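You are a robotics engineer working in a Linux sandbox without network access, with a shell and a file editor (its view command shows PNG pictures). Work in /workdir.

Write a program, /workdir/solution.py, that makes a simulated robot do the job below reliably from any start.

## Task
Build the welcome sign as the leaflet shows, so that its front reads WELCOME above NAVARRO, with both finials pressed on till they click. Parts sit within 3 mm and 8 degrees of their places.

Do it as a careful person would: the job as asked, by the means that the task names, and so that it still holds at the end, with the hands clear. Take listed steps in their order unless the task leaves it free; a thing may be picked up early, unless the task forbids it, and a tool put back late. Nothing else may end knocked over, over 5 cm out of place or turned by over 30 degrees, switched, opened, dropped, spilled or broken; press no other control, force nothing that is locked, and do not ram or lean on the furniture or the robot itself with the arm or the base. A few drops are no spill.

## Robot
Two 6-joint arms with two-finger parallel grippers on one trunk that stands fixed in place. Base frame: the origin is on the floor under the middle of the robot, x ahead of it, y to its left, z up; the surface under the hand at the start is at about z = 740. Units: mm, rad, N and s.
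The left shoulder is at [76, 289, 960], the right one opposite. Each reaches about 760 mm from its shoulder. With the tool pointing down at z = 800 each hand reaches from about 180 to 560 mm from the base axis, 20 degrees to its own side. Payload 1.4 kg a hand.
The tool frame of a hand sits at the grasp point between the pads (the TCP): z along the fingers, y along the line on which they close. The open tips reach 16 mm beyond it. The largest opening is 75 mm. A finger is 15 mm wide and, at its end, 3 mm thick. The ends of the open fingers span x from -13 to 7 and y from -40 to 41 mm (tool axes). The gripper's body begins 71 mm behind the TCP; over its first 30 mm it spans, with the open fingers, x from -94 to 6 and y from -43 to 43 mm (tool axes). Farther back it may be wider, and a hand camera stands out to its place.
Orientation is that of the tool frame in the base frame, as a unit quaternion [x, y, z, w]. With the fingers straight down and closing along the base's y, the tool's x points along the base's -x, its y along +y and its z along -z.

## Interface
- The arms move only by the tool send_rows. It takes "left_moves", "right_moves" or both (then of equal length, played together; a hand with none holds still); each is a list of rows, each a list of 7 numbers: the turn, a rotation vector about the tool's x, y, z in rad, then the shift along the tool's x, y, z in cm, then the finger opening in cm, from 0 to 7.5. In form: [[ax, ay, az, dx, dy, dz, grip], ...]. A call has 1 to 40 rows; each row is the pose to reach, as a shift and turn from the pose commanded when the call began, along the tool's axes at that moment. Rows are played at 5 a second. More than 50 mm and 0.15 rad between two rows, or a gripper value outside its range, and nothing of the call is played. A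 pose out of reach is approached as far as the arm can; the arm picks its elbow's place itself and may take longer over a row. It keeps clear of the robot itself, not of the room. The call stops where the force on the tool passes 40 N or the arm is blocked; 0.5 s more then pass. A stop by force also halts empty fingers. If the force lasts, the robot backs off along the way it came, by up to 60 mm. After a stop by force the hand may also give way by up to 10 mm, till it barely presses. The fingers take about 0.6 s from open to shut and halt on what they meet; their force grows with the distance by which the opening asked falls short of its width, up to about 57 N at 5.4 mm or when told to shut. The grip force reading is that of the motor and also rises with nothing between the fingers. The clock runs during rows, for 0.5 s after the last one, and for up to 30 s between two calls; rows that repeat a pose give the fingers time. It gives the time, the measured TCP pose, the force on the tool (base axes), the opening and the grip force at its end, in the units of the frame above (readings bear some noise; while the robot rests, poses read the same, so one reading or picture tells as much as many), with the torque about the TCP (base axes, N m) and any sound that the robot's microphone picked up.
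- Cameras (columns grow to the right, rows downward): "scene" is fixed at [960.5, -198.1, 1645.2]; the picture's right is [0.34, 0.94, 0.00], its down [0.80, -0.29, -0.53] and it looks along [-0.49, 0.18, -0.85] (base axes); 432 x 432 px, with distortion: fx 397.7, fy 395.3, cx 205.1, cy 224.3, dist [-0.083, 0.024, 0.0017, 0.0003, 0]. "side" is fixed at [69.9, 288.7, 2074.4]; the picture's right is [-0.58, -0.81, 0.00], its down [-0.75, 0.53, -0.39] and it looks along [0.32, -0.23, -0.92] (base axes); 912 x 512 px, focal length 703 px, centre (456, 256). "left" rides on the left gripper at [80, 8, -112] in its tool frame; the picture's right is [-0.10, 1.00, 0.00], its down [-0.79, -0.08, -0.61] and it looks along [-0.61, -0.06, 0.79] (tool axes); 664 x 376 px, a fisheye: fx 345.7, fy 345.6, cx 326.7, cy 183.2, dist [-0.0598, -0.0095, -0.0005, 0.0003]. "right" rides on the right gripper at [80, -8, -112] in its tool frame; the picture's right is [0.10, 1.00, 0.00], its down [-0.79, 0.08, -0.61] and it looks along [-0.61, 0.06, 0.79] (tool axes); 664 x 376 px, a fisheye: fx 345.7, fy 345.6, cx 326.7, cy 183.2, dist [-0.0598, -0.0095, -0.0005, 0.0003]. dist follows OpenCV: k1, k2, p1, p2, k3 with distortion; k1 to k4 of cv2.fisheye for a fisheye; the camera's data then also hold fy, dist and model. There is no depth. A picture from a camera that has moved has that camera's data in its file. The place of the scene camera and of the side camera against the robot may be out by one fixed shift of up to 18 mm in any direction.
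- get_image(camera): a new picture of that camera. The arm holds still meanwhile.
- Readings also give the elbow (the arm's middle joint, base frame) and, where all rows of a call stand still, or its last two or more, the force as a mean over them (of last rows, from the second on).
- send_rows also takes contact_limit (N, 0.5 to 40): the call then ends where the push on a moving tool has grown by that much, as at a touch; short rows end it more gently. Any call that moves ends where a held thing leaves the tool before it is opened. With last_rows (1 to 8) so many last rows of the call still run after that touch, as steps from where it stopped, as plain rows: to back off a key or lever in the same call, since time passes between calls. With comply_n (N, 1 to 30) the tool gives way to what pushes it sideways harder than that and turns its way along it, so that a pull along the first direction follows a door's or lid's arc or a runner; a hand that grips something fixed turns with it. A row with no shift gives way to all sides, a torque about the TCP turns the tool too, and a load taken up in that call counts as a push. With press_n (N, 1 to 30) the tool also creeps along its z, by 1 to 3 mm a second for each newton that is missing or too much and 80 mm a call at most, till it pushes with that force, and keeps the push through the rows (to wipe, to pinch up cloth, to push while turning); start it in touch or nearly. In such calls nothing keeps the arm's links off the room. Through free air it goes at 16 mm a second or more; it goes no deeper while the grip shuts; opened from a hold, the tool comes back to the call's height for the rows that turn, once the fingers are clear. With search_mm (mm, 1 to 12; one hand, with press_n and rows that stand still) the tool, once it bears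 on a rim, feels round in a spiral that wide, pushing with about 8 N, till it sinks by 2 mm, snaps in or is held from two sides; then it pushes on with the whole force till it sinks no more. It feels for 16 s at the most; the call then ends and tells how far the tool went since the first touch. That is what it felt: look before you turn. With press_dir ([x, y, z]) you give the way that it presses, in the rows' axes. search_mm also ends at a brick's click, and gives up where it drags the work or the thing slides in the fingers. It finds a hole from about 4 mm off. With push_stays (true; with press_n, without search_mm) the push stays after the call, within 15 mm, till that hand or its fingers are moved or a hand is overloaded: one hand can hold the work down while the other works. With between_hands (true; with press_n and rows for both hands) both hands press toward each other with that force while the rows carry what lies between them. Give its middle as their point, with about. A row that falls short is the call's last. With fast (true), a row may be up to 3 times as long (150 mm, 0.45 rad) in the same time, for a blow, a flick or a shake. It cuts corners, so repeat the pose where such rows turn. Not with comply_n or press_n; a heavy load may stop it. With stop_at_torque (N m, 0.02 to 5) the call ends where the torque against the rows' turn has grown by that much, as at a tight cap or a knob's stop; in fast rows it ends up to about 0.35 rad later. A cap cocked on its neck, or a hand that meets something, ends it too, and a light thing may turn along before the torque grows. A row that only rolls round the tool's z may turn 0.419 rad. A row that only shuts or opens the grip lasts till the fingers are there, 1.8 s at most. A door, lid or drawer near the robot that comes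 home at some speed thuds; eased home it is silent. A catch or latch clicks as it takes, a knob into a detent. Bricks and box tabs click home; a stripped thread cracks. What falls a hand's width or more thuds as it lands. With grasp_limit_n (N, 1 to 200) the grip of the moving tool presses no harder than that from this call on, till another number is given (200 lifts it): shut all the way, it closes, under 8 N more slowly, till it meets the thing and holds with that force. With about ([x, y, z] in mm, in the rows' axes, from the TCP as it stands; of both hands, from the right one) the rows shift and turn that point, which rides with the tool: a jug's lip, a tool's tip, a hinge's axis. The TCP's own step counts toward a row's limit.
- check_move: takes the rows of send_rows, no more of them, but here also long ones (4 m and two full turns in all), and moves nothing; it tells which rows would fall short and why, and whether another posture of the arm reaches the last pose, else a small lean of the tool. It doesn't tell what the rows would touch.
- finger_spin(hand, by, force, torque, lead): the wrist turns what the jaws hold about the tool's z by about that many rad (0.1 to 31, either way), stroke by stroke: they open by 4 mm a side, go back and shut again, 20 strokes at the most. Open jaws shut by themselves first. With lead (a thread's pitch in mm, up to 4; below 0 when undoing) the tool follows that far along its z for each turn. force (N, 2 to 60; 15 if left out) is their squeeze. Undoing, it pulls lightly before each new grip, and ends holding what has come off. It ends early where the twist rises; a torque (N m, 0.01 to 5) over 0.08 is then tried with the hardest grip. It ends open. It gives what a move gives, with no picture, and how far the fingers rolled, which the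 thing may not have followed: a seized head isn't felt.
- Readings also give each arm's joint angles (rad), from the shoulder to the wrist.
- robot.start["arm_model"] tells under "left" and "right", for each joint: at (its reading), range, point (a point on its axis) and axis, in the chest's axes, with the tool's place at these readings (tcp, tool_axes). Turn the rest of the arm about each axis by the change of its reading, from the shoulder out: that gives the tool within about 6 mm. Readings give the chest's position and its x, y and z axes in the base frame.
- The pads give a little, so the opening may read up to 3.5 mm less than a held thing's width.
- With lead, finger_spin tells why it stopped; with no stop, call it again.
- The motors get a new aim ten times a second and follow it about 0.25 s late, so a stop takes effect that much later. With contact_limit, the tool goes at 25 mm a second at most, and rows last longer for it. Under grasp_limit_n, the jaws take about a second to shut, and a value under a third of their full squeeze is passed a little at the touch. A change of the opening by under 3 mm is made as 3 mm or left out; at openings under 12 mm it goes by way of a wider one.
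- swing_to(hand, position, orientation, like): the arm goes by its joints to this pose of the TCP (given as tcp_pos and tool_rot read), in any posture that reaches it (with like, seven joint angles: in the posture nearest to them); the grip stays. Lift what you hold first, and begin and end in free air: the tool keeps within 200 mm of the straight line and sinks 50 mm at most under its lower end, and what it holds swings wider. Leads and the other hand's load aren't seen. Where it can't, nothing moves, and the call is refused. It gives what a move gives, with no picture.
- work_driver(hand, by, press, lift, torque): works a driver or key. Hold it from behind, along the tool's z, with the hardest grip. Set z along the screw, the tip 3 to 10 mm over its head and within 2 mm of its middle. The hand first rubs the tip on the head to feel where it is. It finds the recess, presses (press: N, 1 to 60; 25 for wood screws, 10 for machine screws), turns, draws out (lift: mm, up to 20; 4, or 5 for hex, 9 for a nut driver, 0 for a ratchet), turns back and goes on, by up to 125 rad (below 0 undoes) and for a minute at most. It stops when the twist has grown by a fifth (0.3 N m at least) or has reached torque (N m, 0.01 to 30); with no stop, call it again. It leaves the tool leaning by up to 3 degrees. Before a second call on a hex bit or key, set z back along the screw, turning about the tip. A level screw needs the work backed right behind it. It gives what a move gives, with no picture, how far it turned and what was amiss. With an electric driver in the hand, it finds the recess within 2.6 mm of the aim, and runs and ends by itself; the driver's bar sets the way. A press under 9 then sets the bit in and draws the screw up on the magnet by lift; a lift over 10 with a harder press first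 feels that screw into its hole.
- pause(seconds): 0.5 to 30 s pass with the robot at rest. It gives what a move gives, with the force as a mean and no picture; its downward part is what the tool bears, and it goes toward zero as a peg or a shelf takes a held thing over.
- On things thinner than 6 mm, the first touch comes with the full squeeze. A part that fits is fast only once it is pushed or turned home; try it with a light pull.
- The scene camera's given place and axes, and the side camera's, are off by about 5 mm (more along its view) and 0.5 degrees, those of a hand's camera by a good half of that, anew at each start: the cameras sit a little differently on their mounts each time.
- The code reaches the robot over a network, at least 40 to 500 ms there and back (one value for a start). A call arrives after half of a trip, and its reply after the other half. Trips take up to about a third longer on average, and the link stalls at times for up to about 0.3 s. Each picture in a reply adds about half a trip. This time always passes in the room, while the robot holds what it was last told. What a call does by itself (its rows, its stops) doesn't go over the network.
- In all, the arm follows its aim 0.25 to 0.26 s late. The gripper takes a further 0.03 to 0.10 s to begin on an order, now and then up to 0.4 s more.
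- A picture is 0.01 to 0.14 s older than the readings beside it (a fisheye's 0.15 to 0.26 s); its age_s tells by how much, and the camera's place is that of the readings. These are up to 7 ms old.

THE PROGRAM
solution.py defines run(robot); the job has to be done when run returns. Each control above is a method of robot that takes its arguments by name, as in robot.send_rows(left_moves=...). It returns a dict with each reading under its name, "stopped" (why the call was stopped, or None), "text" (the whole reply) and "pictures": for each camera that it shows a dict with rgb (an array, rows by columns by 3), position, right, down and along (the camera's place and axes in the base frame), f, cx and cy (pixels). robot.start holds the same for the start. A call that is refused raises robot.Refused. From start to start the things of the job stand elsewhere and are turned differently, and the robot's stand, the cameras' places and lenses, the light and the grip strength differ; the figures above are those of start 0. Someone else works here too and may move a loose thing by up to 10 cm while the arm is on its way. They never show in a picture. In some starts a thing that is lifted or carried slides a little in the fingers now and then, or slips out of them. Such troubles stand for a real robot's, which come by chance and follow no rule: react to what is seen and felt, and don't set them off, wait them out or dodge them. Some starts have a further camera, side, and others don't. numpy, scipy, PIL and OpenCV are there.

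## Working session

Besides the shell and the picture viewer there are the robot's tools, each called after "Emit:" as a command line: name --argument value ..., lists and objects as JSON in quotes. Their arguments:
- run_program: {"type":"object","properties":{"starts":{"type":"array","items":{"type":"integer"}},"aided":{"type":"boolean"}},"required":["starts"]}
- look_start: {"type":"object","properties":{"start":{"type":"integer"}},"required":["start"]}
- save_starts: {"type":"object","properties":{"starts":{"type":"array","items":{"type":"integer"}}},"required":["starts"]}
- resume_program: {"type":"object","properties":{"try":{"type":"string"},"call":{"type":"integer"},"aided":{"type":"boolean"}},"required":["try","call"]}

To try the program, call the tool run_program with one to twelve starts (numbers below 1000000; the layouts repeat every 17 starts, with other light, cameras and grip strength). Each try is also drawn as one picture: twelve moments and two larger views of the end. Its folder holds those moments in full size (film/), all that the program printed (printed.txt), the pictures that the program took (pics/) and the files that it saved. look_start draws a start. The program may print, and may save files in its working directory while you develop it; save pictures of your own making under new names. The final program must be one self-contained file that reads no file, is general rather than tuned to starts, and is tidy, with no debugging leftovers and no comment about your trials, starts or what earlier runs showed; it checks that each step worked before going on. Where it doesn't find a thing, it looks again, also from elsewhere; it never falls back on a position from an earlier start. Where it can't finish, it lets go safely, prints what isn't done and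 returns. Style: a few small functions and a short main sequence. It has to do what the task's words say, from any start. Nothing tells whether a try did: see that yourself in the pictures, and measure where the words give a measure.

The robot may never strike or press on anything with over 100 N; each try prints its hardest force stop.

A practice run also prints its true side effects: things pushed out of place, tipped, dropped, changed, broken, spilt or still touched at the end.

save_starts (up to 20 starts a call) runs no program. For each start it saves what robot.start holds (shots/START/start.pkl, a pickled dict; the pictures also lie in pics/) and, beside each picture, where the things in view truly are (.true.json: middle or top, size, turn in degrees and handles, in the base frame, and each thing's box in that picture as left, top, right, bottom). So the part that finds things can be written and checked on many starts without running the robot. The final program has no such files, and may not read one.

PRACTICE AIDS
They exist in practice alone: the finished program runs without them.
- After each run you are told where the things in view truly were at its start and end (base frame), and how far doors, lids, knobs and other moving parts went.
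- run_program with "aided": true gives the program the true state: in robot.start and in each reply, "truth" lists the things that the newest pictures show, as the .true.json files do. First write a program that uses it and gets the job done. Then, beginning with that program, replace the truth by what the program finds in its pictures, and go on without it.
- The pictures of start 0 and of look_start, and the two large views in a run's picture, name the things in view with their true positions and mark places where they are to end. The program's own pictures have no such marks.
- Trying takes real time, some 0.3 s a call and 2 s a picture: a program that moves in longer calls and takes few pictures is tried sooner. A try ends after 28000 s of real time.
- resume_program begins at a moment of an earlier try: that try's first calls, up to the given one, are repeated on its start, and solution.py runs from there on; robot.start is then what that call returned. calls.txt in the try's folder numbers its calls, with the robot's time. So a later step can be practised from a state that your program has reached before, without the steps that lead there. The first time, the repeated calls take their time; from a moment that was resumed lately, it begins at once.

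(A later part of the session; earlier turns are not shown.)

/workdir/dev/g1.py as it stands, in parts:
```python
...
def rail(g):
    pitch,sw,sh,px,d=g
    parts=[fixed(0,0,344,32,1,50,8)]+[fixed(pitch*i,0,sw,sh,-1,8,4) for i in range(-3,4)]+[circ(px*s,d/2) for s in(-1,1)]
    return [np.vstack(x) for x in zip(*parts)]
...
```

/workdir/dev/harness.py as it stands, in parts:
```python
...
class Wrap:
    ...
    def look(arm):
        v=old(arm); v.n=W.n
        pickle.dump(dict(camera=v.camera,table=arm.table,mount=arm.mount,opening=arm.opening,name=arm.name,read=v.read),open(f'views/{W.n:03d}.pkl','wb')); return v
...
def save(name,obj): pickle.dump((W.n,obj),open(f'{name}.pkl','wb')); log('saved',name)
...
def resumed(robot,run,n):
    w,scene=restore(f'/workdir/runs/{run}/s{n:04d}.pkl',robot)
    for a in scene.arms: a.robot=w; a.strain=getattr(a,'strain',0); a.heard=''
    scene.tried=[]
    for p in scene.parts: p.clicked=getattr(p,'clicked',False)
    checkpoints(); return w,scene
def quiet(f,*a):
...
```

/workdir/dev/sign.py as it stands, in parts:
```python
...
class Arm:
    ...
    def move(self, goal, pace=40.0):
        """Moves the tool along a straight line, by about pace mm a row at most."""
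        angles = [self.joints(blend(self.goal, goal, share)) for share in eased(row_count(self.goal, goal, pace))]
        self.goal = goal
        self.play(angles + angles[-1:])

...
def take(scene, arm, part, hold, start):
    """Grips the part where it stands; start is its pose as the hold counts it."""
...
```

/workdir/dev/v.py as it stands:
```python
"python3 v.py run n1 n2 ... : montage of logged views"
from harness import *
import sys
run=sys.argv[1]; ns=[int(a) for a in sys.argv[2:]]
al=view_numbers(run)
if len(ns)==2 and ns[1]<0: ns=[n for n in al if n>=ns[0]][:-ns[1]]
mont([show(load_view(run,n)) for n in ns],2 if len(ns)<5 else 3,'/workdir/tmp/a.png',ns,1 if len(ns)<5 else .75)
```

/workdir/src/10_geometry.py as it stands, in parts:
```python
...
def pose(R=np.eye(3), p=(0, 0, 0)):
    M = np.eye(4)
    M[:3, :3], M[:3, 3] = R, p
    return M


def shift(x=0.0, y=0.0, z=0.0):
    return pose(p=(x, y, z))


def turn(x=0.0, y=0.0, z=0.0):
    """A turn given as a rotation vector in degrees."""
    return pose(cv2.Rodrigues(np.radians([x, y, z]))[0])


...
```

Emit:
run_program --starts '[3,6,7,9,10,12]'

```text
start 3: the program ran to its end; ended at 1399 s after 599 calls; force stops 0; side effects: none; picture: runs/025_start3/film.png
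truly, at the start (base frame, mm): sign base middle [518.0, -51.0, 753.0], turned -94.0 degrees; sign post middle [567.0, 251.0, 808.0], turned -97.0 degrees; sign post middle [558.0, 182.0, 808.0], turned -97.0 degrees; letter rail middle [337.0, -97.0, 751.0], turned -102.0 degrees; letter block middle [583.0, -372.0, 763.0], turned -100.0 degrees; letter block middle [434.0, 279.0, 763.0], turned -109.0 degrees; letter block middle [330.0, -460.0, 763.0], turned -110.0 degrees; letter block middle [275.0, 141.0, 763.0], turned -55.0 degrees; letter block middle [428.0, -291.0, 763.0], turned -78.0 degrees; letter block middle [437.0, 197.0, 763.0], turned -86.0 degrees; letter block middle [258.0, -282.0, 763.0], turned -74.0 degrees; letter block middle [374.0, 379.0, 763.0], turned -117.0 degrees; letter block middle [398.0, -348.0, 763.0], turned -90.0 degrees; letter block middle [297.0, 307.0, 763.0], turned -105.0 degrees; letter block middle [485.0, 236.0, 763.0], turned -66.0 degrees; letter block middle [526.0, -309.0, 763.0], turned -122.0 degrees
truly, at the end (base frame, mm): sign base middle [452.0, -26.0, 753.0], turned -99.0 degrees; sign post middle [508.0, 117.0, 808.0], turned -99.0 degrees; sign post middle [463.0, -180.0, 808.0], turned -99.0 degrees; letter rail middle [485.0, -31.0, 843.0], turned -99.0 degrees; letter block middle [502.0, 82.0, 865.0], turned -99.0 degrees; letter block middle [497.0, 44.0, 865.0], turned -99.0 degrees; letter block middle [491.0, 7.0, 865.0], turned -99.0 degrees; letter block middle [486.0, -31.0, 865.0], turned -99.0 degrees; letter block middle [401.0, -134.0, 777.0], turned -99.0 degrees; letter block middle [474.0, -106.0, 865.0], turned -99.0 degrees; letter block middle [468.0, -143.0, 865.0], turned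 -99.0 degrees; letter block middle [436.0, 92.0, 777.0], turned -99.0 degrees; letter block middle [418.0, -21.0, 777.0], turned -99.0 degrees; letter block middle [425.0, 17.0, 777.0], turned -99.0 degrees; letter block middle [431.0, 54.0, 777.0], turned -99.0 degrees; letter block middle [407.0, -96.0, 777.0], turned -101.0 degrees
[383 852s] TROUBLE stopped in row 7 (right hand): the arm was blocked; the commanded pose is now the measured one
[597 1392s]    reads letter E E 0.50
The sign is built.

start 6: the program ran to its end; ended at 1391 s after 575 calls; force stops 0; side effects: none; picture: runs/025_start6/film.png
truly, at the start (base frame, mm): sign base middle [534.0, 100.0, 753.0], turned -80.0 degrees; sign post middle [706.0, 401.0, 808.0], turned -65.0 degrees; sign post middle [735.0, 338.0, 808.0], turned -65.0 degrees; letter rail middle [369.0, 12.0, 751.0], turned -95.0 degrees; letter block middle [606.0, -282.0, 763.0], turned -58.0 degrees; letter block middle [598.0, 350.0, 763.0], turned -59.0 degrees; letter block middle [476.0, -289.0, 763.0], turned -82.0 degrees; letter block middle [301.0, 385.0, 763.0], turned -101.0 degrees; letter block middle [482.0, -133.0, 763.0], turned -80.0 degrees; letter block middle [539.0, 326.0, 763.0], turned -53.0 degrees; letter block middle [565.0, -184.0, 763.0], turned -102.0 degrees; letter block middle [601.0, 458.0, 763.0], turned -124.0 degrees; letter block middle [432.0, -264.0, 763.0], turned -96.0 degrees; letter block middle [444.0, 486.0, 763.0], turned -63.0 degrees; letter block middle [510.0, 385.0, 763.0], turned -105.0 degrees; letter block middle [566.0, -116.0, 763.0], turned -120.0 degrees
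truly, at the end (base frame, mm): sign base middle [451.0, 80.0, 753.0], turned -89.0 degrees; sign post middle [488.0, -69.0, 808.0], turned -178.0 degrees; sign post middle [481.0, 231.0, 808.0], turned -179.0 degrees; letter rail middle [484.0, 82.0, 843.0], turned -89.0 degrees; letter block middle [481.0, 196.0, 865.0], turned -89.0 degrees; letter block middle [482.0, 158.0, 865.0], turned -89.0 degrees; letter block middle [483.0, 120.0, 865.0], turned -89.0 degrees; letter block middle [484.0, 82.0, 865.0], turned -89.0 degrees; letter block middle [419.0, -35.0, 777.0], turned -89.0 degrees; letter block middle [486.0, 6.0, 865.0], turned -90.0 degrees; letter block middle [486.0, -32.0, 865.0], turned -89.0 degrees; letter block middle [414.0, 194.0, 777.0], turned -90.0 degrees; letter block middle [417.0, 80.0, 777.0], turned -90.0 degrees; letter block middle [416.0, 118.0, 777.0], turned -90.0 degrees; letter block middle [415.0, 156.0, 777.0], turned -89.0 degrees; letter block middle [419.0, 4.0, 777.0], turned -89.0 degrees
[243 518s] TROUBLE the post has to be taken another way
[573 1385s]    reads letter O O 0.53
The sign is built.

start 7: the program ran to its end; ended at 1226 s after 511 calls; force stops 1, the hardest at 40 N; side effects: none; picture: runs/025_start7/film.png
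truly, at the start (base frame, mm): sign base middle [555.0, 49.0, 753.0], turned -107.0 degrees; sign post middle [593.0, 404.0, 808.0], turned -94.0 degrees; sign post middle [589.0, 334.0, 808.0], turned -94.0 degrees; letter rail middle [382.0, 17.0, 751.0], turned -88.0 degrees; letter block middle [480.0, -305.0, 763.0], turned -60.0 degrees; letter block middle [486.0, 386.0, 763.0], turned -100.0 degrees; letter block middle [454.0, -386.0, 763.0], turned -94.0 degrees; letter block middle [381.0, 317.0, 763.0], turned -67.0 degrees; letter block middle [558.0, -180.0, 763.0], turned -92.0 degrees; letter block middle [483.0, 267.0, 763.0], turned -97.0 degrees; letter block middle [402.0, -239.0, 763.0], turned -92.0 degrees; letter block middle [482.0, 476.0, 763.0], turned -93.0 degrees; letter block middle [562.0, -304.0, 763.0], turned -76.0 degrees; letter block middle [435.0, 385.0, 763.0], turned -122.0 degrees; letter block middle [520.0, 291.0, 763.0], turned -94.0 degrees; letter block middle [468.0, -209.0, 763.0], turned -102.0 degrees
truly, at the end (base frame, mm): sign base middle [441.0, 16.0, 753.0], turned -90.0 degrees; sign post middle [474.0, 166.0, 808.0], turned -89.0 degrees; sign post middle [475.0, -134.0, 808.0], turned -179.0 degrees; letter rail middle [443.0, 99.0, 782.0], turned -87.0 degrees; letter block middle [480.0, -305.0, 763.0], turned -60.0 degrees; letter block middle [486.0, 386.0, 763.0], turned -100.0 degrees; letter block middle [454.0, -386.0, 763.0], turned -94.0 degrees; letter block middle [381.0, 317.0, 763.0], turned -67.0 degrees; letter block middle [407.0, -98.0, 777.0], turned -90.0 degrees; letter block middle [483.0, 267.0, 763.0], turned -97.0 degrees; letter block middle [402.0, -239.0, 763.0], turned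 -92.0 degrees; letter block middle [406.0, 130.0, 777.0], turned -91.0 degrees; letter block middle [407.0, 16.0, 777.0], turned -92.0 degrees; letter block middle [407.0, 54.0, 777.0], turned -90.0 degrees; letter block middle [406.0, 92.0, 777.0], turned -92.0 degrees; letter block middle [407.0, -60.0, 777.0], turned -92.0 degrees
[396 962s] TROUBLE the left arm fell short of its goal
[410 1002s] TROUBLE the finial is not where it was
[425 1037s] TROUBLE the finial is not where it was
[440 1069s] TROUBLE the finial is not where it was
[455 1101s] TROUBLE the finial is not where it was
[470 1134s] TROUBLE the finial is not where it was
[487 1171s] TROUBLE the fingers closed to 0 mm on the finial
[494 1186s] TROUBLE the finial is not where it was
[509 1219s] TROUBLE the finial is not where it was
The sign is not done: too many steps went wrong. Still to be put in: finial, finial, letter W, letter E, letter L, letter C, letter O, letter M, lette

start 9: the program ran to its end; ended at 1259 s after 538 calls; force stops 0; side effects: none; picture: runs/025_start9/film.png
truly, at the start (base frame, mm): sign base middle [567.0, 38.0, 753.0], turned -74.0 degrees; sign post middle [617.0, 367.0, 808.0], turned -97.0 degrees; sign post middle [608.0, 298.0, 808.0], turned -97.0 degrees; letter rail middle [367.0, 99.0, 751.0], turned -85.0 degrees; letter block middle [499.0, -323.0, 763.0], turned -124.0 degrees; letter block middle [477.0, 429.0, 763.0], turned -103.0 degrees; letter block middle [375.0, -282.0, 763.0], turned -105.0 degrees; letter block middle [358.0, 351.0, 763.0], turned -123.0 degrees; letter block middle [482.0, -203.0, 763.0], turned -111.0 degrees; letter block middle [495.0, 253.0, 763.0], turned -100.0 degrees; letter block middle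 [561.0, -199.0, 763.0], turned -112.0 degrees; letter block middle [541.0, 422.0, 763.0], turned -106.0 degrees; letter block middle [436.0, -329.0, 763.0], turned -112.0 degrees; letter block middle [419.0, 444.0, 763.0], turned -105.0 degrees; letter block middle [447.0, 371.0, 763.0], turned -121.0 degrees; letter block middle [410.0, -212.0, 763.0], turned -101.0 degrees
truly, at the end (base frame, mm): sign base middle [476.0, 8.0, 753.0], turned -88.0 degrees; sign post middle [504.0, 159.0, 808.0], turned -88.0 degrees; sign post middle [515.0, -140.0, 808.0], turned 92.0 degrees; letter rail middle [509.0, 10.0, 843.0], turned -88.0 degrees; letter block middle [505.0, 124.0, 865.0], turned -88.0 degrees; letter block middle [506.0, 86.0, 865.0], turned -88.0 degrees; letter block middle [508.0, 48.0, 865.0], turned -89.0 degrees; letter block middle [509.0, 10.0, 865.0], turned -88.0 degrees; letter block middle [446.0, -107.0, 777.0], turned -88.0 degrees; letter block middle [512.0, -65.0, 865.0], turned -88.0 degrees; letter block middle [513.0, -104.0, 865.0], turned -88.0 degrees; letter block middle [438.0, 121.0, 777.0], turned -90.0 degrees; letter block middle [442.0, 7.0, 777.0], turned -89.0 degrees; letter block middle [441.0, 46.0, 777.0], turned -88.0 degrees; letter block middle [439.0, 83.0, 777.0], turned -90.0 degrees; letter block middle [444.0, -69.0, 777.0], turned -90.0 degrees
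[536 1252s]    reads letter L L 0.57
The sign is built.

start 10: the program ran to its end; ended at 1297 s after 567 calls; force stops 0; side effects: none; picture: runs/025_start10/film.png
truly, at the start (base frame, mm): sign base middle [525.0, 108.0, 753.0], turned -99.0 degrees; sign post middle [614.0, 427.0, 808.0], turned -97.0 degrees; sign post middle [606.0, 357.0, 808.0], turned -97.0 degrees; letter rail middle [391.0, -3.0, 751.0], turned -92.0 degrees; letter block middle [569.0, -246.0, 763.0], turned -56.0 degrees; letter block middle [473.0, 453.0, 763.0], turned -88.0 degrees; letter block middle [469.0, -316.0, 763.0], turned -118.0 degrees; letter block middle [355.0, 366.0, 763.0], turned -116.0 degrees; letter block middle [618.0, -111.0, 763.0], turned -115.0 degrees; letter block middle [404.0, 262.0, 763.0], turned -123.0 degrees; letter block middle [553.0, -146.0, 763.0], turned -68.0 degrees; letter block middle [525.0, 509.0, 763.0], turned -108.0 degrees; letter block middle [492.0, -118.0, 763.0], turned -78.0 degrees; letter block middle [324.0, 435.0, 763.0], turned -62.0 degrees; letter block middle [522.0, 325.0, 763.0], turned -77.0 degrees; letter block middle [524.0, -249.0, 763.0], turned -110.0 degrees
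truly, at the end (base frame, mm): sign base middle [445.0, 20.0, 753.0], turned -88.0 degrees; sign post middle [473.0, 171.0, 808.0], turned -88.0 degrees; sign post middle [485.0, -129.0, 808.0], turned -178.0 degrees; letter rail middle [479.0, 21.0, 843.0], turned -88.0 degrees; letter block middle [474.0, 135.0, 865.0], turned -88.0 degrees; letter block middle [476.0, 97.0, 865.0], turned -88.0 degrees; letter block middle [477.0, 59.0, 865.0], turned -88.0 degrees; letter block middle [479.0, 21.0, 865.0], turned -88.0 degrees; letter block middle [416.0, -96.0, 777.0], turned -88.0 degrees; letter block middle [482.0, -55.0, 865.0], turned -88.0 degrees; letter block middle [483.0, -93.0, 865.0], turned -88.0 degrees; letter block middle [407.0, 132.0, 777.0], turned -89.0 degrees; letter block middle [412.0, 18.0, 777.0], turned -89.0 degrees; letter block middle [410.0, 56.0, 777.0], turned -89.0 degrees; letter block middle [408.0, 94.0, 777.0], turned -89.0 degrees; letter block middle [415.0, -57.0, 777.0], turned -88.0 degrees
[565 1291s]    reads letter O O 0.53
The sign is built.

start 12: the program ran to its end; ended at 1316 s after 590 calls; force stops 0; side effects: none; picture: runs/025_start12/film.png
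truly, at the start (base frame, mm): sign base middle [573.0, -14.0, 753.0], turned -74.0 degrees; sign post middle [623.0, 353.0, 808.0], turned -104.0 degrees; sign post middle [606.0, 285.0, 808.0], turned -104.0 degrees; letter rail middle [378.0, -53.0, 751.0], turned -101.0 degrees; letter block middle [644.0, -240.0, 763.0], turned -82.0 degrees; letter block middle [477.0, 372.0, 763.0], turned -81.0 degrees; letter block middle [563.0, -446.0, 763.0], turned -94.0 degrees; letter block middle [578.0, 205.0, 763.0], turned -72.0 degrees; letter block middle [496.0, -230.0, 763.0], turned -91.0 degrees; letter block middle [528.0, 199.0, 763.0], turned -89.0 degrees; letter block middle [443.0, -259.0, 763.0], turned -112.0 degrees; letter block middle [429.0, 326.0, 763.0], turned -90.0 degrees; letter block middle [431.0, -381.0, 763.0], turned -55.0 degrees; letter block middle [355.0, 336.0, 763.0], turned -69.0 degrees; letter block middle [419.0, 193.0, 763.0], turned -110.0 degrees; letter block middle [393.0, -262.0, 763.0], turned -124.0 degrees
truly, at the end (base frame, mm): sign base middle [444.0, -25.0, 753.0], turned -90.0 degrees; sign post middle [477.0, 125.0, 808.0], turned -90.0 degrees; sign post middle [478.0, -175.0, 808.0], turned -180.0 degrees; letter rail middle [478.0, -24.0, 843.0], turned -90.0 degrees; letter block middle [477.0, 90.0, 865.0], turned -90.0 degrees; letter block middle [478.0, 52.0, 865.0], turned -90.0 degrees; letter block middle [477.0, 14.0, 865.0], turned -90.0 degrees; letter block middle [478.0, -24.0, 865.0], turned -90.0 degrees; letter block middle [410.0, -139.0, 777.0], turned -89.0 degrees; letter block middle [478.0, -100.0, 865.0], turned -90.0 degrees; letter block middle [478.0, -138.0, 865.0], turned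 -90.0 degrees; letter block middle [410.0, 89.0, 777.0], turned -91.0 degrees; letter block middle [410.0, -25.0, 777.0], turned -91.0 degrees; letter block middle [410.0, 13.0, 777.0], turned -89.0 degrees; letter block middle [410.0, 51.0, 777.0], turned -92.0 degrees; letter block middle [411.0, -101.0, 777.0], turned -90.0 degrees
[588 1309s]    reads letter W W 0.43
The sign is built.
```

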